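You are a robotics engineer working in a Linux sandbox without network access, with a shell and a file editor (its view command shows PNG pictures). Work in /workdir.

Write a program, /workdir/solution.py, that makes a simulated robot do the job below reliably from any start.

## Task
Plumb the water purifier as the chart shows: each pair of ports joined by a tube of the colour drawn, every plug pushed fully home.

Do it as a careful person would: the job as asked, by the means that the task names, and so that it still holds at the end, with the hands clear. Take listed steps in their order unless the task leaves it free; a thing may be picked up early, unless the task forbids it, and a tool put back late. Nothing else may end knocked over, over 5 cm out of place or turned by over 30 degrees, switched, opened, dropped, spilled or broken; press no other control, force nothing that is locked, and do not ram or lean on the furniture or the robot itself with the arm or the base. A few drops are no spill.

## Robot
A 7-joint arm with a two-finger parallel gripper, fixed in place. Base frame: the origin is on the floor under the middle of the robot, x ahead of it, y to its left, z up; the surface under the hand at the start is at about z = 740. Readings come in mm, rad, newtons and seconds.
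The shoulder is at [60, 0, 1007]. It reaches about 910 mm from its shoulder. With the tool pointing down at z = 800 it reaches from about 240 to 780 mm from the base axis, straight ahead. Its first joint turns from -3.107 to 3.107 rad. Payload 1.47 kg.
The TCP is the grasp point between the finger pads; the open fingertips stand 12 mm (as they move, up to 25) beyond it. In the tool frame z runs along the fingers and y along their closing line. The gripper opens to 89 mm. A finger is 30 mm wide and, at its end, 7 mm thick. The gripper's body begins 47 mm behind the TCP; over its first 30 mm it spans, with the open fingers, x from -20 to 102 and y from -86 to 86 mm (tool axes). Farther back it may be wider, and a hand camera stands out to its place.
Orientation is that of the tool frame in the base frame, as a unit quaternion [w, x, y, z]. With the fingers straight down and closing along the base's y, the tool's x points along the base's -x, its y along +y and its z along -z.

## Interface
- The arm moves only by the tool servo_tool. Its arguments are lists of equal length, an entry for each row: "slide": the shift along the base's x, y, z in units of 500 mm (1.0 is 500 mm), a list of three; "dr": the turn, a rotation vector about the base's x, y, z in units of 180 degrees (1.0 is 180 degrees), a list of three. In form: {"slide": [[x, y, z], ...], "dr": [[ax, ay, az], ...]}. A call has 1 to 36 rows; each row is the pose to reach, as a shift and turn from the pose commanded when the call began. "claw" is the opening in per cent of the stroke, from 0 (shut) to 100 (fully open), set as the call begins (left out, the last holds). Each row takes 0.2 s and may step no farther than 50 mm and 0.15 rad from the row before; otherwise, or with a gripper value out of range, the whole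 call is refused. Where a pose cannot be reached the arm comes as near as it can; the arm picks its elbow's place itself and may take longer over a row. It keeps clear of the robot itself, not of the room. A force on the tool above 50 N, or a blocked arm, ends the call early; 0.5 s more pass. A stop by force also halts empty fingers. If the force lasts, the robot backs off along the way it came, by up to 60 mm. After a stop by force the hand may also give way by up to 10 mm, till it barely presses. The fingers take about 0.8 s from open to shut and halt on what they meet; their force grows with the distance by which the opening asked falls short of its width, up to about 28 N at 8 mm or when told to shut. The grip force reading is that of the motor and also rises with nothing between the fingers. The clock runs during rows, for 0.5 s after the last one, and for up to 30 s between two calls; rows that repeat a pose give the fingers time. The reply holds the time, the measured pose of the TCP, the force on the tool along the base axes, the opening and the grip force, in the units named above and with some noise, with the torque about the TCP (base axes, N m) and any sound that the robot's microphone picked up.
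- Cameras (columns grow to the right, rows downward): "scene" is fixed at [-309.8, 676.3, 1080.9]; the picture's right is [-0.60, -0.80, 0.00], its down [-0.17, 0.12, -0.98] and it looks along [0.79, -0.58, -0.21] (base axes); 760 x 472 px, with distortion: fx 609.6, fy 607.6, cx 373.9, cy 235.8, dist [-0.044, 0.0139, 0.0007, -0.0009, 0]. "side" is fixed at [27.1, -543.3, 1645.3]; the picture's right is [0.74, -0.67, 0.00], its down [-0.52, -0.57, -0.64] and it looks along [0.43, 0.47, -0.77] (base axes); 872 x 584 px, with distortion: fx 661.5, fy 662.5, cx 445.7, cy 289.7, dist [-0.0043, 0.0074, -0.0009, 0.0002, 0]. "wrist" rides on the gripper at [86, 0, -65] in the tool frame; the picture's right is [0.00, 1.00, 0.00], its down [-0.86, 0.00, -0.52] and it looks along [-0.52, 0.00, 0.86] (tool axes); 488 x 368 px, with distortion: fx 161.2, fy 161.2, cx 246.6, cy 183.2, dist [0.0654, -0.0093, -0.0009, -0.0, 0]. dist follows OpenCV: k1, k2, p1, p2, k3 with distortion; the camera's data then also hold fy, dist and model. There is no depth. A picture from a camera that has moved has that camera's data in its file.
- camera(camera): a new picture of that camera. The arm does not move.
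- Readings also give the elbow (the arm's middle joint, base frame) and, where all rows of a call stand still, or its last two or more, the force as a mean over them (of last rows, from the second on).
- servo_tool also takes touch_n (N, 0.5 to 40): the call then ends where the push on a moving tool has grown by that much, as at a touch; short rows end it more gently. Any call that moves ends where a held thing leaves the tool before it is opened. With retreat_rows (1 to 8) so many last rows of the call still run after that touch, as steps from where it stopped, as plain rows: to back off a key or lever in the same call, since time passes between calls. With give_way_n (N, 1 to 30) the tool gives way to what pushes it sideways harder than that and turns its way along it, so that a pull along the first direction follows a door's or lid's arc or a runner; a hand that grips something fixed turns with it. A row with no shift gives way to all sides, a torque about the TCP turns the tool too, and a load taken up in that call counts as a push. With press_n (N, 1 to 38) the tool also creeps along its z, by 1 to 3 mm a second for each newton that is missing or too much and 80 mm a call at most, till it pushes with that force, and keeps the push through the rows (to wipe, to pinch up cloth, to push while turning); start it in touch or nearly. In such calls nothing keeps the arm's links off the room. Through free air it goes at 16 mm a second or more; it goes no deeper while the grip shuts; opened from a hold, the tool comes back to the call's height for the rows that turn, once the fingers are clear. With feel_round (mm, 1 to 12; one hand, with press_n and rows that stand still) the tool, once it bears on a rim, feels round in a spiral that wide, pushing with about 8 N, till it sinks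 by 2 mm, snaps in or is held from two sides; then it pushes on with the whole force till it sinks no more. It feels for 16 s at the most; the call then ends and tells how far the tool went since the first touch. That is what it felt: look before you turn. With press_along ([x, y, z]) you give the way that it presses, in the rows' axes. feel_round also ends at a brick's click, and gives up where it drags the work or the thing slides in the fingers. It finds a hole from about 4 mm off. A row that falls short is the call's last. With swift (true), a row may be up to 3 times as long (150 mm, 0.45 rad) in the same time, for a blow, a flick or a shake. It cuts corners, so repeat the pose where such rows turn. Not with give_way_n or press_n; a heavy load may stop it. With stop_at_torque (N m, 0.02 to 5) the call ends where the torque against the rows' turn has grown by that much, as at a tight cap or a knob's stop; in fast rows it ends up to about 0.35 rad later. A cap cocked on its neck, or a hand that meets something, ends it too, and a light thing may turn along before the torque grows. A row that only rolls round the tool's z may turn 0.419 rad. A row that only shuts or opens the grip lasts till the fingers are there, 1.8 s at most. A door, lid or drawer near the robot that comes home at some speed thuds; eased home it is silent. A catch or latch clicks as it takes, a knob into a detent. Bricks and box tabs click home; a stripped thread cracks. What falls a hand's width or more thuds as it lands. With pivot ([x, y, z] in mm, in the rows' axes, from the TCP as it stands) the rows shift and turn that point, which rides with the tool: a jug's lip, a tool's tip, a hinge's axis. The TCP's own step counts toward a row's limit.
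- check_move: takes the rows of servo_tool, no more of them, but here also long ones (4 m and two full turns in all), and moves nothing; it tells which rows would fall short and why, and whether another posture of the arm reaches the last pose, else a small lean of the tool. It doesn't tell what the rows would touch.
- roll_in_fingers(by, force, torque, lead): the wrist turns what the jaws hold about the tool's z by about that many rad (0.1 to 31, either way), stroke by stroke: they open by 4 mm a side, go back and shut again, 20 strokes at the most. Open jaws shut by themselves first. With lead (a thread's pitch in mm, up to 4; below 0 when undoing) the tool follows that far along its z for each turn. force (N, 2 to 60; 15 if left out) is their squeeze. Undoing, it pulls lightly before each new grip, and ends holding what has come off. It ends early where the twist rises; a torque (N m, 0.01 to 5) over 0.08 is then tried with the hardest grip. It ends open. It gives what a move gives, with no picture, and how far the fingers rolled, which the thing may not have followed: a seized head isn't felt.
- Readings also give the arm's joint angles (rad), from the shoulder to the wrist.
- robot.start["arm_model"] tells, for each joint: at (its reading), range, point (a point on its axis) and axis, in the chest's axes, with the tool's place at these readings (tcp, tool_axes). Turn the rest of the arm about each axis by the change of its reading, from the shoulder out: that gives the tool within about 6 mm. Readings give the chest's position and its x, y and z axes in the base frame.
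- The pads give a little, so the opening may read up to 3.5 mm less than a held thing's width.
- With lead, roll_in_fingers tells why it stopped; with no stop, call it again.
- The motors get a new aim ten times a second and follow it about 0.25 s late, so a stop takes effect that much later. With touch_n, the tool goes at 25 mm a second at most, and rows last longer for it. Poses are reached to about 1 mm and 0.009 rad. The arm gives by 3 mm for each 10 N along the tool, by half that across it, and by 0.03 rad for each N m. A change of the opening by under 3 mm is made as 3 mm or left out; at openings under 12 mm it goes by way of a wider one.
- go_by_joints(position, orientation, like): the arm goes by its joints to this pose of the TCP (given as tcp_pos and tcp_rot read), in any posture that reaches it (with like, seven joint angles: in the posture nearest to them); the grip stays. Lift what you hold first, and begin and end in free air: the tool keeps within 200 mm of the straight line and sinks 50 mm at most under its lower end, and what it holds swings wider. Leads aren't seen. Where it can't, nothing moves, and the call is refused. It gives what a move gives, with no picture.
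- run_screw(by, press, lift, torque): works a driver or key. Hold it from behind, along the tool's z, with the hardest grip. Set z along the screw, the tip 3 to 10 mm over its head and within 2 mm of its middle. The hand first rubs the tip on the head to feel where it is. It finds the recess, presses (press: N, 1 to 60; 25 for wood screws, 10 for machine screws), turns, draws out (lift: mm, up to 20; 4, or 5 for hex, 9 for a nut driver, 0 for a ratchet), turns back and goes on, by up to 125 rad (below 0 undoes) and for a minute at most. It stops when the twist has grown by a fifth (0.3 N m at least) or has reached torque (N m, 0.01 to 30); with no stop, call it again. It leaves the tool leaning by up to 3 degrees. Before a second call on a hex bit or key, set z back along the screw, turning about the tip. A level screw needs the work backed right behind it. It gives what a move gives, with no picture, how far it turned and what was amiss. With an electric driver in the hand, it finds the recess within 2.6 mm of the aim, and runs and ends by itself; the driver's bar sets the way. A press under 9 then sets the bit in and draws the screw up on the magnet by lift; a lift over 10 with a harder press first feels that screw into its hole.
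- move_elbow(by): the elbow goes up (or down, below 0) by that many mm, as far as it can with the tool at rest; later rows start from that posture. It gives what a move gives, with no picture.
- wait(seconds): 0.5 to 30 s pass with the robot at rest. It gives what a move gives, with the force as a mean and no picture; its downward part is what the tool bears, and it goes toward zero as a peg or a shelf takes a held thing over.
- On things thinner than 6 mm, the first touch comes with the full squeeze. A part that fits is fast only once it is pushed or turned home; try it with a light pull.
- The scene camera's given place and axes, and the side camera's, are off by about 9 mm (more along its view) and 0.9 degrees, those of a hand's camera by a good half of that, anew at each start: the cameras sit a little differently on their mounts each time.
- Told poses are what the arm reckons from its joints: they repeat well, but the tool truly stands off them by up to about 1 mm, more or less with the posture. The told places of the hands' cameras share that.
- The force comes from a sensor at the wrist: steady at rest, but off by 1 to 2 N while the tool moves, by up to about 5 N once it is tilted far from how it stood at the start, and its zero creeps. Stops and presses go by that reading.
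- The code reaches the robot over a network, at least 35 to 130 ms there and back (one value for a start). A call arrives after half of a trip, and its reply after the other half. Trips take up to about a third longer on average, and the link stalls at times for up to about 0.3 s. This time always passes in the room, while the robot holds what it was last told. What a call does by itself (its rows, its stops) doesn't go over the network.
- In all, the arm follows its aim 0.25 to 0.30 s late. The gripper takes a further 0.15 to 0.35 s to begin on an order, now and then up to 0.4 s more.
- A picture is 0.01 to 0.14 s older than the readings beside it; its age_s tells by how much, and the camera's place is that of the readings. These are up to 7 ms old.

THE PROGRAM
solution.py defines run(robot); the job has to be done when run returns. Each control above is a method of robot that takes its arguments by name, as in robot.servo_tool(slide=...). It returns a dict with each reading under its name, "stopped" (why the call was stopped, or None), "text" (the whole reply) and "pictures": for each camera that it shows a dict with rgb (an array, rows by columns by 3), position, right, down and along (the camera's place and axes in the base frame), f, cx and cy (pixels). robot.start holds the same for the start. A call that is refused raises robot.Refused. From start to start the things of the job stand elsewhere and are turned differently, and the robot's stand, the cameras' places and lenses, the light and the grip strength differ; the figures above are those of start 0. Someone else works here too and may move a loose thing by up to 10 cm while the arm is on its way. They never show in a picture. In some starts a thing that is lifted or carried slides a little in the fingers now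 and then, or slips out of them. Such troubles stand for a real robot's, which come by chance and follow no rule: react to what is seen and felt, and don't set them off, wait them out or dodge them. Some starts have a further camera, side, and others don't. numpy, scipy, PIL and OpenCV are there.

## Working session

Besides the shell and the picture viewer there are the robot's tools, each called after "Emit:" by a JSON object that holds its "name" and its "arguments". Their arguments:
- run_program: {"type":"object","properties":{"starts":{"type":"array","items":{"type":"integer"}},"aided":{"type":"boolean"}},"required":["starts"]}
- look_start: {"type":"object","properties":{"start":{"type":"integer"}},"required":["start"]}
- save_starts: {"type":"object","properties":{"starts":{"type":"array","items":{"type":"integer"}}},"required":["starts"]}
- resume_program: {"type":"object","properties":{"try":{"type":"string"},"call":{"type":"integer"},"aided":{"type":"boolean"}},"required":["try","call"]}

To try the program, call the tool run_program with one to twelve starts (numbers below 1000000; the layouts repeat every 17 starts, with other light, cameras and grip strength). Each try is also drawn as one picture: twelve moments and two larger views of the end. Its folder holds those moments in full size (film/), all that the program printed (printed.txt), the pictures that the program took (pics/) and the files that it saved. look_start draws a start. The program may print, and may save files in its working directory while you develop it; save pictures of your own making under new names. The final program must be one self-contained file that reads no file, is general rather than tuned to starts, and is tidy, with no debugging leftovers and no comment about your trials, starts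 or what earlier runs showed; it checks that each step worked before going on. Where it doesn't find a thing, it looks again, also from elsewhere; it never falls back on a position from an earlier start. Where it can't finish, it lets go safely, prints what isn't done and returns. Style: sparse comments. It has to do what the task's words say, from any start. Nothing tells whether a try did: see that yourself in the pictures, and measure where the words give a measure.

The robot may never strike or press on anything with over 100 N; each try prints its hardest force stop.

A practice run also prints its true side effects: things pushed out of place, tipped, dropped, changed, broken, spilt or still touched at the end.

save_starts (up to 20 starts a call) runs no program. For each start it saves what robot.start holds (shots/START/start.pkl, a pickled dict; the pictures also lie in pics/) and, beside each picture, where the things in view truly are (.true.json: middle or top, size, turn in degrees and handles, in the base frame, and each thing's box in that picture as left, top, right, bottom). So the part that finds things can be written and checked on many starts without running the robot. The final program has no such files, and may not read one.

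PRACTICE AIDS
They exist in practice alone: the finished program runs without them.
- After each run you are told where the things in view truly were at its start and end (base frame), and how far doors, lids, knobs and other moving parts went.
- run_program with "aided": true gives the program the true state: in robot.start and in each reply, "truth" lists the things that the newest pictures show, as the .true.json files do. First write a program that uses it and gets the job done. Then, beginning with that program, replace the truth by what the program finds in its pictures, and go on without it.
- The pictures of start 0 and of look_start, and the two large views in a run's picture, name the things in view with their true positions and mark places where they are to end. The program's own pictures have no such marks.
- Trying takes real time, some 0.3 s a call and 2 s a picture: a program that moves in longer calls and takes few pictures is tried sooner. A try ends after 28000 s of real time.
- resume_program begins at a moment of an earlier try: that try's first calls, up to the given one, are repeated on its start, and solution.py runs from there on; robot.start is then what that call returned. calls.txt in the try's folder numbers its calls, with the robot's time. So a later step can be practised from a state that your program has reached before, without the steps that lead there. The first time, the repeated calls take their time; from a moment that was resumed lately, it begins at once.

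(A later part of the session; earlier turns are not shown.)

```bash
cd /workdir; ls; wc -l src/*
```

```text
__pycache__
dev
pics
runs
shots
solution.py
src
start0
tmp
  254 src/a_core.py
  144 src/b_ports.py
  276 src/c_tubes.py
  182 src/d_room.py
  655 src/e_job.py
 1511 total
```

```bash
cd /workdir; cat src/e_job.py
```

```text
# The chart: colour, the port that takes the first plug, the port that takes the second.
LINKS = (("black", "DRAIN", "RESTRICTOR OUT"), ("black", "WASTE", "RESTRICTOR IN"),
         ("white", "SEDIMENT OUT", "CARBON IN"), ("blue", "MEMBRANE OUT", "TASTE IN"),
         ("red", "SEDIMENT IN", "SUPPLY"), ("white", "CARBON OUT", "PUMP IN"),
         ("white", "MEMBRANE IN", "PUMP OUT"), ("blue", "TASTE OUT", "FAUCET"))
# The first port of each pair is hard to reach once the tube from the second stands.
BETTER_AFTER = {"SEDIMENT OUT": "DRAIN", "MEMBRANE OUT": "WASTE"}

# A plug is held by the fingers' corner, slanting across them, so that it can be both
# lifted off the table and pushed straight down.
SLANT = 50 * DEG
UPRIGHT = SLANT - 90 * DEG
HELD_STEM = np.array([np.cos(SLANT), 0, np.sin(SLANT)])
HELD_DEPTH = np.array([np.sin(SLANT), 0, -np.cos(SLANT)])
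CORNER, FINGERTIP = np.array([-15.0, 0, 25]), np.array([0.0, 0, 25])
TABLE_GRIP = CORNER + 3 * HELD_STEM + 6 * HELD_DEPTH
AIR_GRIP = CORNER + 2 * HELD_STEM + 9 * HELD_DEPTH
TO_TIP = SLEEVE / 2 + STEM
CARRY_TILT = -20 * DEG
# The point of the fingers that bears on a plug's shoulder, and their tilt: flat, or with an edge.
PUSHES = (((-3, 0, 25), -20 * DEG), ((13.5, 0, 25), -30 * DEG))
# Where to feel for a port's mouth: beside the place at which it is seen, and ahead of it.
PROBES = ((0, (-0.7, -3, 1.7, -5.5, 4)), (0, (-0.7, -3, 1.7)), (2.3, (-1.5, 1, -4)), (-2.3, (-1.5, 1, -4)), (0, (4, -5.5, -8)))
DOWN = [0, 0, -1]

Fetch = collections.namedtuple("Fetch", "cost link heading centre stem grip opening")


def claw_for(opening):
    return float(min(100, opening / 0.888))


def pushing_pose(port, heading, attempt=0):
    point, tilt = PUSHES[attempt % 2]
    return pose_with(point, port + (SLEEVE + 9 + 1.5 * attempt) * UP, heading, tilt, heading)


class Job:
    def __init__(self, robot):
        self.robot, self.arm, self.posture = robot, Arm(robot), Posture(robot.start)
        plate, views = find_ports(self.arm)
        self.room = Room(plate)
        self.set_plate(plate)
        self.palette = Palette(views, self.ports)
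        for view in views:
            view.maps = self.palette.maps(view, 0.3)
            self.room.take_in(view)
        self.height = self.room.centre[2] + 165
        self.todo, self.begun = list(LINKS), []
        self.plugged, self.home = {}, set()
        self.misses, self.bad_headings, self.tries = [], [], collections.Counter()
        self.inspected = False

    # The purifier stands loose on the table

    def set_plate(self, plate):
        self.plate, self.ports = plate, dict(zip(PORTS, places_of(plate)))
        self.room.set_ports(self.ports)

    def inspect(self):
        """Looks over all ports: the plate may have slid, and a port whose hole shows has lost its plug."""
        holes = np.zeros((0, 3))
        for side in (1, -1):
            middle = self.room.centre + side * 160 * self.room.left
            self.travel(self.posture.tucked(pose_with(CAMERA, middle + 280 * UP, self.inward(middle) + np.pi, 14 * DEG)), claw=100)
            holes = np.vstack([holes, find_holes(self.arm.look(), middle, 230, 170)])
        if len(holes):
            self.set_plate(slid_plate(self.plate, holes, np.array([0.5 if name in self.plugged else 1 for name in PORTS])))
            for name in [name for name in self.plugged if span(self.ports[name] - holes).min() < 2.5]:
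                print("a plug has come out of", name)
                del self.plugged[name]
                self.home.discard(name)
        self.inspected = True

    # Moving about

    def look(self, blur=0.3):
        view = self.arm.look()
        view.maps = self.palette.maps(view, blur)
        return view

    def joints(self):
        return np.array(self.arm.reply["joint angles"], float)

    def slack(self, poses):
        return self.posture.along(self.joints(), poses, self.room)

    def in_reach(self, poses):
        stride = -(-len(poses) // 36)
        return "would fall short" not in self.robot.check_move(**self.arm.rows(poses[::-stride][::-1])[1])["text"]

    def go(self, poses, **options):
        stopped = self.arm.follow(poses, **options)
        if stopped or np.linalg.norm(self.arm.tcp - poses[-1][:3]) > 6:
            raise Setback(f"a move ended early: {stopped}")

    def ways_to(self, start, goal, **spacing):
        """Paths that pass over everything on the table, the shortest first."""
        hand = hand_points(89)
        for height, pulled_in in itertools.product((self.height, self.height + 70), (0, 1)):
            corners = [self.posture.tucked(np.r_[pose[:2], max(pose[2], height), pose[3:]]) for pose in (start, goal)]
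            if pulled_in:
                middle = (corners[0] + corners[1]) / 2
                corners.insert(1, np.r_[middle[:2] * 480 / span(middle), middle[2:4], 0])
            aloft = self.posture.through(corners, **spacing)
            if self.room.gap(corners[:1] + aloft, hand, self.room.chart) > 5:
                yield ([start] + self.posture.through([start, corners[0]], **spacing) + aloft
                       + self.posture.through([corners[-1], goal], **spacing))

    def travel(self, goal, **options):
        for attempt in range(3):
            if attempt:
                self.rise(inward=attempt > 1)
                self.straighten(always=True)
            for way in self.ways_to(self.arm.pose, goal, step=70, turn=0.22):
                if self.slack(way) > 0:
                    return self.go(way[1:] + way[-1:], swift=True, **options)
        raise Setback("no way to a pose")

    def rise(self, inward=False):
        pose, side = self.arm.pose, bearing(self.arm.pose)
        corners = [pose, self.posture.tucked(np.r_[pose[:2], max(pose[2], self.height), pose[3:]])]
        if inward:
            corners.append(np.r_[450 * level(side) + (self.height + 30) * UP, np.clip(pose[3], side - 2.5, side + 2.5), 0])
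        self.arm.follow(self.posture.through(corners))

    def straighten(self, always=False):
        """Brings the elbow back on top, since it wanders as the hand turns."""
        joints = self.posture.upright(self.arm.pose)
        if joints is not None and np.abs(joints - self.joints()).max() > (0.1 if always else 0.55):
            self.arm.repose(joints)

    def side_of(self, point):
        return np.sign((point - self.room.centre) @ self.room.left)

    def inward(self, point):
        return bearing(self.room.left * -self.side_of(point))

    # Choosing a tube

    def side_view(self, side, attempt):
        ahead, out, above = ((20, 345, 255), (20, 440, 255), (-50, 290, 255), (120, 330, 275))[attempt % 4]
        spot = self.room.centre + ahead * self.room.ahead + side * out * self.room.left
        for nearer in (0, 50, 100, 150):
            pose = pose_with(CAMERA, spot - nearer * level(bearing(spot)) + UP * above,
                             bearing(self.room.left * side), 14 * DEG)
            if self.posture.ease(pose) > 0.4:
                break
        return spot, pose

    def view_side(self, side, attempt):
        spot, pose = self.side_view(side, attempt)
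        self.travel(pose, claw=100)
        self.straighten()
        view = self.look()
        self.room.take_in(view)
        colours = {COLOURS.index(link[0]) for link in self.todo}
        grid = Grid(np.r_[spot[:2], self.room.table + 7], 330, 260, 1.5)
        return lying_tubes(view, grid, colours) or (lying_tubes(view, grid, colours, whole=False) if attempt else [])

    def grips(self, centre, stem, clutter):
        """Ways to take a lying plug for plugging in, as (cost, pose, opening), the best first."""
        options = []
        for askew, opening in ((0, 30), (0, 21), (10, 27), (-10, 27), (20, 31), (-20, 31)):
            pose = pose_with(TABLE_GRIP, centre, bearing(stem) + askew * DEG, SLANT)
            fixed = self.room.gap([pose, self.hover(pose)], hand_points(opening))
            loose = min(self.room.gap([pose], hand_points(w), clutter) for w in (14, opening))
            if fixed > 4 and loose > 0.5:
                cost = 0.4 * abs(askew) + (opening < 25) + max(0, 12 - fixed) + 3 * max(0, 4 - loose)
                cost += 0.5 * max(0, 10 - self.room.gap([pose], hand_points(opening), self.room.arches))
                options.append((cost, pose, opening))
        return sorted(options, key=lambda option: option[0])

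    def hover(self, pose):
        return self.posture.tucked(shifted(pose, 50 * UP - 55 * np.sin(pose[4]) * level(pose[3])), 625)

    def crowding(self, port, heading, grip):
        """What it costs to work at a port with this heading, for the finished tubes in the way and for failures."""
        poses = [pose_with(grip, port + UP * 17, heading, UPRIGHT), pushing_pose(port - UP * 7, heading)]
        if self.room.gap(poses, hand_points(25), self.room.chart) < 10:
            return 1000
        hand = hand_points(20)
        gaps = [self.room.gap(poses, hand[k::8], self.room.arches) for k in range(8)]
        failures = sum(span(port - at) < 1 and abs(wrap(heading - bad)) < 20 * DEG for at, bad in self.bad_headings)
        return np.mean([3 * max(0, 12 - gap) for gap in gaps]) + 12 * failures

    def ways_in(self, link):
        """The best (cost, link, heading) for a first plug. The tube then droops away from the hand."""
        options, turns = [], (0, 15, -15, 30, -30, 45, -45) + (180,) * (link[0] in ("red", "blue"))
        for swapped, turn in itertools.product((0, 1), turns):
            order = (link[0], link[1 + swapped], link[2 - swapped])
            port = self.ports[order[1]]
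            heading = self.inward(port) + turn * DEG
            options.append((self.crowding(port, heading, TABLE_GRIP) + 0.35 * abs(turn) + 12 * swapped, order, heading))
        ways = []
        for cost, order, heading in sorted(options):
            if len(ways) > 1 and cost > sorted(ways)[1][0]:
                break
            port = self.ports[order[1]]
            ease = self.posture.ease(pose_with(TABLE_GRIP, port + TO_TIP * UP, heading, UPRIGHT))
            cost += 40 * max(0, 0.2 - ease) + self.second_cost(order, port - 181 * level(heading) + 71 * UP,
                                                              unit(-level(heading) - 0.37 * UP))
            if ease > 0 and cost < 500:
                ways.append((cost, order, heading))
        return sorted(ways)[:2]

    def carry_path(self, grip, port, heading):
        """From a lying plug to above its port. The stem keeps a lean while it turns, so that the tube trails."""
        beside = self.room.centre + self.side_of(grip[:3]) * 290 * self.room.left - 30 * self.room.ahead
        lifted = self.posture.tucked(shifted(grip, 55 * UP + 10 * level(grip[3])), 625)
        near = pose_with(TABLE_GRIP, port + (TO_TIP + 14) * UP, heading, UPRIGHT)
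        half_way = grip[3] + np.clip(near[3] - grip[3], -70 * DEG, 70 * DEG)
        aloft = [pose_with(TABLE_GRIP, np.r_[place[:2], self.height + 10], turn, CARRY_TILT, turn)
                 for place, turn in (((beside + grip[:3]) / 2, half_way), (port, near[3]))] + [shifted(near, 90 * UP)]
        corners = [grip, lifted] + [self.posture.tucked(pose) for pose in aloft] + [near]
        return [self.posture.through(pair) for pair in zip(corners, corners[1:])]

    def plan_fetch(self, tube, ways_in, clutter):
        options = []
        for centre, stem, clarity in zip(tube.plugs, tube.stems, tube.clarity):
            doubt = 25 * sum(span(centre - miss) < 12 for miss in self.misses) + 20 * max(0, 1 - clarity)
            for (cost, pose, opening), (extra, link, heading) in itertools.product(self.grips(centre, stem, clutter), ways_in):
                turn = abs(pose_with(TABLE_GRIP, self.ports[link[1]], heading, UPRIGHT)[3] - pose[3])
                cost += doubt + extra - ways_in[0][0] + 12 * max(0, turn - 2.5)
                if clarity > 0.6 and cost < 60:
                    options.append(Fetch(cost, link, heading, centre, stem, pose, opening))
        plans = []
        for plan in sorted(options, key=lambda option: option.cost):
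            if plans and plan.cost > min(other.cost for other in plans):
                break
            legs = self.carry_path(plan.grip, self.ports[plan.link[1]], plan.heading)
            if self.room.gap(sum(legs[:3], []), hand_points(14)) < 4:
                continue
            for way in self.ways_to(self.arm.pose, self.hover(plan.grip), step=70, turn=0.22):
                slack = self.slack(way + between(way[-1], plan.grip) + sum(legs, []))
                if slack > 0:
                    plans.append(plan._replace(cost=plan.cost + 40 * max(0, 0.25 - slack)))
                    break
        return min(plans, key=lambda plan: plan.cost, default=None)

    def choose(self, tubes):
        """The tube to take next and the plan for it; no plan if it has to be laid elsewhere first."""
        choices, ways = [], {}
        for tube, link in itertools.product(tubes, self.todo):
            if link[0] == COLOURS[tube.colour]:
                cost = 2 * self.todo.index(link) + 100 * tube.covered + 30 * (tube.clarity.min() < 0.45)
                cost += 90 * (self.side_of(self.ports[link[1]]) != self.side_of(tube.plugs.mean(0)))
                early = any(BETTER_AFTER.get(link[1]) in other for other in self.todo)
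                missed = sum(span(tube.line - miss).min() < 12 for miss in self.misses)
                choices.append((cost + 70 * early + 25 * self.tries[link], tube, link))
                choices.append((cost + (45 if early and tube.covering else 65 + 70 * early) + 25 * missed, tube, None))
        best = (np.inf, None, None)
        for cost, tube, link in sorted(choices, key=lambda choice: choice[0]):
            if cost < best[0] and not link:
                best = (cost, tube, None)
            elif cost < best[0]:
                ways[link] = ways.get(link) or self.ways_in(link)
                plan = self.plan_fetch(tube, ways[link], self.room.clutter([t for t in tubes if t is not tube]))
                if plan and cost + plan.cost < best[0]:
                    best = (cost + plan.cost, tube, plan)
        return best[1:]

    # Taking a lying tube

    def close_on(self, pose, opening, least, most):
        self.go(self.arm.route(shifted(pose, 22 * UP), step=15), claw=claw_for(opening), touch_n=12)
        if self.arm.follow(self.arm.route(pose, step=6), touch_n=5) and self.arm.tcp[2] > pose[2] + 2.5:
            raise Setback("the fingers met something on the way down")
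        self.arm.rest(1, claw=0)
        if not least < self.arm.width < most:
            raise Setback(f"the fingers closed to {self.arm.width:.0f} mm")

    def find_again(self, colour, centre, stem):
        found, way, clarity = lying_plug(self.look(0.9), colour, centre, stem)
        if clarity < 0.55 or span(found - centre) > 7:
            raise Setback("the plug is no longer where it lay")
        return found, way

    def lay_out(self, tube, others):
< truncated lines 280-364 >
...arm, snaps = self.arm, self.arm.snaps
        arm.rest(8, press_n=20, press_along=DOWN, give_way_n=2)
        arm.rest(4, press_n=1.5, press_along=DOWN, give_way_n=2)
        for _ in range(3):
            if arm.snaps == snaps:
                arm.follow([shifted(arm.pose, np.clip((arm.force - free)[2] + 3.5, 2, 9) / 2.2 * UP)] * 3)
            if arm.snaps > snaps or (arm.force - free)[2] < -1.5:
                return True
        return False

    def seat(self, name, grip):
        """Feels for the port's mouth with the held plug, which may have tipped in the fingers."""
        arm, heading, snaps, presses = self.arm, self.arm.pose[3], self.arm.snaps, 0
        for aside, aheads in PROBES:
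            tip, hole = self.sight(self.ports[name], grip)
            rim = 0.5
            for ahead in aheads:
                spot = hole + ahead * level(heading) + aside * level(heading + np.pi / 2)
                aim = pose_with(tip, spot, heading, UPRIGHT, heading)
                self.go(arm.route(shifted(aim, 5 * UP)))
                free = arm.force
                arm.follow(arm.route(shifted(aim, -7 * UP), step=2), touch_n=4)
                depth = aim[2] - arm.tcp[2]
                if depth < rim + 1.5:
                    rim = min(rim, depth)
                    self.go(arm.route(shifted(arm.pose, 4 * UP)))
                elif self.press_in(free):
                    self.plugged[name], self.inspected = heading, False
                    self.home |= {name} if arm.snaps > snaps else set()
                    return
                else:
                    self.go(arm.route(np.r_[arm.pose[:2], aim[2] + 14, aim[3:]]))
                    tip, hole = self.sight(self.ports[name], grip)
                    presses += 1
            self.go(arm.route(shifted(aim, 14 * UP - ahead * level(heading))))
            if presses > 3:
                break
        self.bad_headings.append((self.ports[name], heading))
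        raise Setback("the plug did not go in")

    def push_home(self, name):
        """Closes round the tube and pushes on the plug's shoulder until the plug snaps home."""
        arm, snaps = self.arm, self.arm.snaps
        for attempt in range(3):
            arm.rest(1, claw=claw_for(26))
            arm.sync()
            arm.move(shifted(arm.pose, 3 * UP), pushing_pose(self.ports[name], self.plugged[name], attempt))
            arm.rest(1, claw=0)
            if arm.width < 2.5:
                del self.plugged[name]
                raise Setback("the plug is not in its port")
            if arm.width > 9:
                continue
            for force, rows in ((22, 7), (31, 4), (38, 6)):
                if arm.snaps == snaps:
                    arm.rest(rows, press_n=force, press_along=DOWN, give_way_n=1)
            for _ in range(5):
                if arm.snaps == snaps and 25 < arm.force[2] < 47:
                    arm.follow([shifted(arm.pose, np.r_[0.1 * arm.force[:2], -1.3])] * 2)
            arm.rest(5, press_n=3, press_along=DOWN, give_way_n=1)
            if arm.snaps > snaps:
                self.home.add(name)
                return

    def finish_plug(self, name):
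        arm = self.arm
        if name not in self.home:
            self.push_home(name)
        arm.rest(1, claw=claw_for(30))
        arm.sync()
        arm.move(shifted(arm.pose, 22 * UP + 32 * level(arm.pose[3])))

    def push_again(self, name):
        heading = self.plugged[name]
        self.travel(shifted(pushing_pose(self.ports[name], heading), 15 * UP + 45 * level(heading)), claw=claw_for(30))
        self.finish_plug(name)

    def first_plug(self, plan):
        link = plan.link
        self.misses.append(plan.centre)
        self.travel(self.hover(plan.grip), claw=claw_for(plan.opening))
        found, way = self.find_again(COLOURS.index(link[0]), plan.centre, plan.stem)
        grip = pose_with(TABLE_GRIP, found, plan.grip[3] + bearing(way) - bearing(plan.stem), SLANT, plan.grip[3])
        path = sum(self.carry_path(grip, self.ports[link[1]], plan.heading), [])
        if not self.in_reach([grip] + path):
            self.bad_headings.append((self.ports[link[1]], plan.heading))
            raise Setback("the arm cannot follow the way to the port")
        self.close_on(grip, plan.opening, 11, 16.5)
        try:
            self.go(path)
            self.seat(link[1], TABLE_GRIP)
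        except Setback:
            self.back_along([shifted(grip, 6 * UP)] + path)
            raise
        self.misses.pop()
        self.begun.append(link)
        self.finish_plug(link[1])

    def back_along(self, path):
        """Takes a plug that is still in the fingers back to where it came from."""
        if self.arm.width > 2.5:
            nearest = np.argmin(np.linalg.norm((np.array(path) - self.arm.pose) * [1, 1, 1, 200, 200], axis=1))
            self.arm.move(*path[nearest::-1])

    # The second plug

    def find_free_end(self, link):
        """The free plug of a standing tube, and how well it was seen. White is ignored against the cartridges."""
        port, outward, best = self.ports[link[1]], self.plugged[link[1]] + np.pi, (None, None, 0)
        for turn, beyond, above, tilt in ((0, 100, 310, 16), (0, 260, 230, -10), (180, 100, 310, 16), (90, 130, 270, 10),
                                          (-90, 130, 270, 10)):
            heading = outward + turn * DEG
            pose = self.posture.tucked(pose_with(CAMERA, port + beyond * level(heading) + above * UP, heading, tilt * DEG))
            if self.posture.ease(pose) > 0.1 and self.room.gap([pose], hand_points(89)) > 20:
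                self.travel(pose, claw=100)
                self.straighten()
                view = self.look()
                view.blank(view.maps[COLOURS.index("white")], self.room.cartridges)
                best = max(best, standing_tube([view], COLOURS.index(link[0]), port, self.misses), key=lambda fit: fit[2])
                if best[2] > 2.3:
                    break
        return best

    def air_grip(self, port, centre, stem, near=None):
        heading = bearing(stem + 0.6 * stem[2] ** 2 * level(bearing(centre - port)))
        return pose_with(AIR_GRIP, centre, heading, SLANT + np.arctan2(stem[2], stem @ level(heading)), near)

    def stereo_views(self, grip):
        """Two poses that show the plug which `grip` would take, from its tube's side and from across."""
        places = point_of(grip, [AIR_GRIP + along * HELD_STEM + off * HELD_DEPTH for along, off in ((-142, 156), (-35, 170))])
        return [max((pose_with(CAMERA, place, grip[3], grip[4] + lean * DEG, grip[3]) for lean in (0, 15, -8)),
                    key=lambda pose: min(self.posture.ease(pose), 0.3)) for place in places]

    def lead_in(self, start, grip):
        return self.posture.through([start, np.r_[point_of(grip, 25 * HELD_DEPTH), grip[3:]], grip], step=25)

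    def arch_path(self, grip, first, second, heading):
        """Swings the held plug round the first port and over, stem down, to above the second."""
        start = point_of(grip, AIR_GRIP)
        swing = wrap(bearing(second - first) - bearing(start - first))
        near = pose_with(AIR_GRIP, second + (TO_TIP + 14) * UP, heading, UPRIGHT, heading)
        limit = max(620, *(np.linalg.norm(self.posture.stretch(pose)) for pose in (grip, near)))
        count = int(max(12, np.hypot(heading - grip[3], UPRIGHT - grip[4]) / 0.11, abs(swing) / 0.1))
        corners = [grip]
        for u in np.arange(1, count + 1) / count:
            radius = span(start - first) + (span(second - first) - span(start - first)) * u
            at = first + radius * level(bearing(start - first) + swing * u)
            at[2] = start[2] + (second[2] + 100 - start[2]) * u + 45 * np.sin(np.pi * u)
            angles = grip[3:] + (near[3:] - grip[3:]) * u
            corners.append(self.posture.tucked(pose_with(AIR_GRIP, at, *angles, angles[0]), limit))
        return self.posture.through(corners + [near], step=25)

    def plan_arch(self, link, joints, lead):
        """The cost and the path to the second port that twists the tube least and keeps clear of the others."""
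        grip, first, second = lead[-1], self.ports[link[1]], self.ports[link[2]]
        untwisted = grip[3] + 2 * wrap(bearing(second - first) - bearing(point_of(grip, AIR_GRIP) - first))
        options, best = [], (np.inf, None)
        for heading in bearing(second) + np.arange(-165, 166, 15) * DEG:
            over_own = max(0, np.cos(heading - bearing(first - second)) - 0.1)
            options.append((8 * (heading - untwisted) ** 2 + 60 * over_own + self.crowding(second, heading, AIR_GRIP), heading))
        if self.room.gap(lead, hand_points(50)) > 4 and self.posture.along(joints, lead, self.room) > 0:
            for cost, heading in sorted(options):
                if cost < min(best[0], 200):
                    path = self.arch_path(grip, first, second, heading)
                    slack = self.posture.along(joints, lead + path, self.room)
                    if slack > 0 and self.room.gap(path, hand_points(14)) > 4:
                        best = min(best, (cost + 40 * max(0, 0.15 - slack), path), key=lambda plan: plan[0])
        return best

    def second_cost(self, link, centre, stem):
        """What it will cost to take a free plug from this place to its port."""
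        grip = self.air_grip(self.ports[link[1]], centre, stem)
        views = self.stereo_views(grip)
        joints = self.posture.upright(views[0])
        if joints is None:
            return np.inf
        return self.plan_arch(link, joints, between(*views) + self.lead_in(views[1], grip))[0]

    def steer(self, name, start):
        """With the shut fingers, pushes a standing tube round its port from the bearing `start` to its due side."""
        port, goal = self.ports[name], self.plugged[name] + np.pi
        turn = wrap(goal - start)
        bearings = start + np.sign(turn) * np.arange(-35 * DEG, abs(turn), 8 * DEG)
        for tilt in (0, 20, -20):
            path = [pose_with(FINGERTIP, port + 90 * level(b) + 58 * UP, bearing(port), tilt * DEG) for b in bearings]
            if min(map(self.posture.ease, path)) > 0.1 and self.room.gap(path, hand_points(0)) > 8:
                self.travel(self.posture.tucked(shifted(path[0], 80 * UP)), claw=0)
                self.arm.move(*path, path[-1], touch_n=5)
                self.arm.rest(15)
                return self.rise()

    def second_plug(self, link):
        arm, colour, first = self.arm, COLOURS.index(link[0]), self.ports[link[1]]
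        centre, stem, value = self.find_free_end(link)
        if value < 1.7:
            for start in (10, -10):
                self.steer(link[1], self.plugged[link[1]] + start * DEG)
            raise Setback("the tube's free end was not found")
        astray = abs(wrap(bearing(first - centre) - self.plugged[link[1]])) / DEG
        if astray > 110 or astray > 20 and (self.tries[link] % 3 == 0 or self.second_cost(link, centre, stem) > 80):
            self.steer(link[1], bearing(centre - first))
            raise Setback("the tube's free end had swung out of reach")
        self.misses.append(centre)
        views = []
        for k in range(2):
            pose = self.stereo_views(self.air_grip(first, centre, stem, arm.pose[3] if views else None))[k]
            if views:
                self.go(arm.route(pose))
            else:
                self.travel(pose)
                self.straighten(always=True)
            views.append(self.look(0.8))
            centre, stem, clarity = hanging_plug(views, colour, first, centre, stem)
            if clarity < 0.9:
                raise Setback("the free plug was not seen clearly")
        grip = self.air_grip(first, centre, stem, arm.pose[3])
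        lead = self.lead_in(arm.pose, grip)
        _, path = self.plan_arch(link, self.joints(), lead)
        if not path or not self.in_reach(lead + path):
            self.bad_headings += [(self.ports[link[2]], path[-1][3])] * 2 if path else []
            raise Setback("no way to bend the tube to its second port")
        self.go(lead, claw=claw_for(50))
        arm.rest(1, claw=0)
        if not 11 < arm.width < 16.5:
            raise Setback(f"the fingers closed to {arm.width:.0f} mm")
        self.misses.pop()
        try:
            self.go(path)
            self.seat(link[2], AIR_GRIP)
        except Setback:
            self.back_along([grip] + path)
            raise
        self.finish_plug(link[2])

    # The whole job

    def recover(self, setback):
        print("retrying:", setback)
        self.arm.sync()
        self.arm.rest(1, claw=claw_for(max(32, self.arm.width)))
        self.arm.move(shifted(self.arm.pose, 25 * axes_of(*self.arm.pose[3:]) @ HELD_DEPTH))
        self.rise()

    def fetch(self, side):
        tubes = self.view_side(side, (self.tries[side] - 1) // 2)
        tube, plan = self.choose(tubes)
        if plan:
            self.tries.update(link for link in LINKS if plan.link[1] in link)
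            self.first_plug(plan)
            self.tries[side] = self.tries[plan.link] = 0
        elif tube:
            self.lay_out(tube, [other for other in tubes if other is not tube])

    def steps(self):
        """What remains to be done, as (rank, method, argument): begun work first, unless it keeps failing."""
        self.begun = [link if link[1] in self.plugged else (link[0], link[2], link[1])
                      for link in self.begun if set(link) & set(self.plugged)]
        self.todo = [link for link in LINKS if not set(link) & set(self.plugged)]
        self.room.set_arches([link for link in self.begun if link[2] in self.plugged])
        steps = [(2 * self.tries[name] - 4, self.push_again, name) for name in self.plugged if name not in self.home]
        steps += [(self.tries[link] - 5, self.second_plug, link) for link in self.begun if link[2] not in self.plugged]
        sides = [self.side_of(self.ports[link[1]]) for link in self.todo]
        if sides:
            steps += [(self.tries[side] / 2 + 1.2 * (side != sides[0]) + 2 * (side not in sides), self.fetch, side)
                      for side in (-1, 1)]
        return [step for step in steps if step[0] < 6]

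    def attempt(self, method, *arguments):
        try:
            method(*arguments)
        except Setback as setback:
            self.recover(setback)
            return False
        return True

    def work(self):
        while steps := self.steps():
            _, method, argument = min(steps, key=lambda step: step[0])
            self.tries[argument] += 1
            if not self.attempt(method, argument) or not self.steps():
                self.attempt(self.inspect)
        self.rise()
        for link in LINKS:
            if not set(link[1:]) <= self.home:
                print("not done: the {} tube from {} to {}".format(*link))


def run(robot):
    try:
        Job(robot).work()
    except Setback as setback:
        print("the job is not done:", setback)
```

```bash
cd /workdir; sed -n 278,368p src/e_job.py
```

```text
    def lay_out(self, tube, others):
        """Moves a tube with upright fingers to where one of its plugs can be taken."""
        clutter = self.room.clutter(others)
        holds = []
        for end, back, opening in itertools.product((0, 1), (15, 60, 80, 110, 145), (30, 22)):
            line = tube.line[::-1] if end else tube.line
            k = round(back / 2)
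            spot, way = np.r_[line[k, :2], self.room.table + 1.2], unit(line[k - 4] - line[k + 4])
            for flip in (0, np.pi):
                pose = pose_with(FINGERTIP, spot, bearing(way) + flip, 0)
                fixed = self.room.gap([pose], hand_points(opening))
                loose = min(self.room.gap([pose], hand_points(w), clutter) for w in (6, 14, opening))
                if fixed > 3 and loose > 0.5 and self.posture.ease(pose) > 0:
                    cost = 0.1 * back + max(0, 12 - fixed) + 3 * max(0, 4 - loose) + (opening < 25)
                    cost += 25 * sum(span(spot - miss) < 12 for miss in self.misses) + 10 * (tube.clarity[end] < 0.6)
                    holds.append((cost, pose, opening, way, back, end))
        for _, pose, opening, way, back, end in sorted(holds, key=lambda hold: hold[0])[:12]:
            path = self.plan_lay_down(pose, way, back, clutter)
            if path:
                break
        else:
            self.misses.append(tube.plugs[0])
            raise Setback("a tube cannot be reached")
        self.misses.append(pose[:3])
        self.travel(self.hover(pose), claw=claw_for(opening + 20))
        view = self.look(0.9)
        side = np.cross(UP, way)
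        stretch = point_of(pose, FINGERTIP) + UP * 4 + np.arange(-20, 21, 5)[:, None] * way
        shifts = np.arange(-6, 6.1, 0.5)
        match = tube_match(view, tube.colour, stretch + shifts[:, None, None] * side).mean(1)
        if match.max() < 0.2:
            raise Setback("the tube is no longer where it lay")
        self.close_on(shifted(pose, side * shifts[np.argmax(match - 0.005 * shifts ** 2)]), opening, 3, 17)
        self.go(path)
        self.arm.rest(1, claw=claw_for(30))
        self.rise()

    def plan_lay_down(self, hold, way, back, clutter):
        """A path that takes a tube, held `back` from its tip, to a free place that suits the arm."""
        room = self.room
        spots = room.grid.points[::20, ::20][room.margin[::20, ::20] > 45] + 7 * UP
        spots = spots[(span(spots - hold[:3]) < 380) & (span(spots) > 330)]
        turns = np.arange(-180, 180, 20) * DEG
        stems = level(bearing(way) + turns)
        lines = spots[:, None, None] - np.arange(-28, 265, 15)[:, None] * stems[None, :, None]
        margin = room.margin[room.cells(lines)]
        apart = clutter[0][0][room.cells(lines)] if clutter else np.full(margin.shape, 99.0)
        cost = (0.04 * span(spots - hold[:3])[:, None] + 6 * np.abs(turns) + 0.05 * np.abs(span(spots) - 520)[:, None]
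                + 0.2 * np.maximum(0, 90 - margin[..., :12].min(-1)) + 25 * (apart.min(-1) < 10))
        inward = -self.side_of(hold[:3]) * np.pi / 2
        cost += 12 * np.maximum(0, np.abs(wrap(bearing(stems) - bearing(hold)) + bearing(hold) - inward) - 2.2)
        cost[(margin.min(-1) < 30) | (apart[..., :5].min(-1) < 35) | (span(lines).min(-1) < 280)] = np.inf
        for i, j in np.array(np.unravel_index(np.argsort(cost, axis=None), cost.shape)).T[:250]:
            if cost[i, j] == np.inf:
                break
            grips = self.grips(spots[i], stems[j], clutter)
            if not grips or grips[0][0] > 1 or self.posture.ease(grips[0][1]) < 0.35:
                continue
            down = pose_with(FINGERTIP, spots[i] - (back - 15) * stems[j] - 5 * UP, 0, 0)
            down[3] = hold[3] + turns[j]
            lift, slide = (175, 60) if back < 100 else (110, 0)
            corners = [hold, shifted(hold, 40 * UP), shifted(hold, lift * UP),
                       shifted(down, lift * UP - slide * stems[j]), shifted(down, 25 * UP), down]
            path = sum((between(a, b, step=30) for a, b in zip(corners, corners[1:])), [])
            if abs(down[3] - bearing(down)) > 165 * DEG or room.gap(path, hand_points(22)) < 3:
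                continue
            for approach in self.ways_to(self.arm.pose, hold, step=70, turn=0.22):
                if self.slack(approach + path) > 0:
                    return path
        return None

    # Plugging in

    def sight(self, port, grip):
        """The held plug's tip in the tool's frame and the port's hole, as one picture shows them."""
        if not 11 < self.arm.width < 16.5:
            raise Setback("the plug left the fingers")
        view = self.arm.look()
        hole, clarity = hole_beside(view, port, view.tool[:, 1])
        if (clarity < 0.25 or np.abs(hole - port).max() > 3) and not self.inspected:
            raise Setback("the port is not where it was")
        return held_plug(view, grip, HELD_STEM) + TO_TIP * HELD_STEM, hole if clarity > 0.25 else port

    def press_in(self, free):
        """Presses the held plug into the port's mouth; tells whether it then holds against a light tug."""
        arm, snaps = self.arm, self.arm.snaps
        arm.rest(8, press_n=20, press_along=DOWN, give_way_n=2)
        arm.rest(4, press_n=1.5, press_along=DOWN, give_way_n=2)
        for _ in range(3):
            if arm.snaps == snaps:
```

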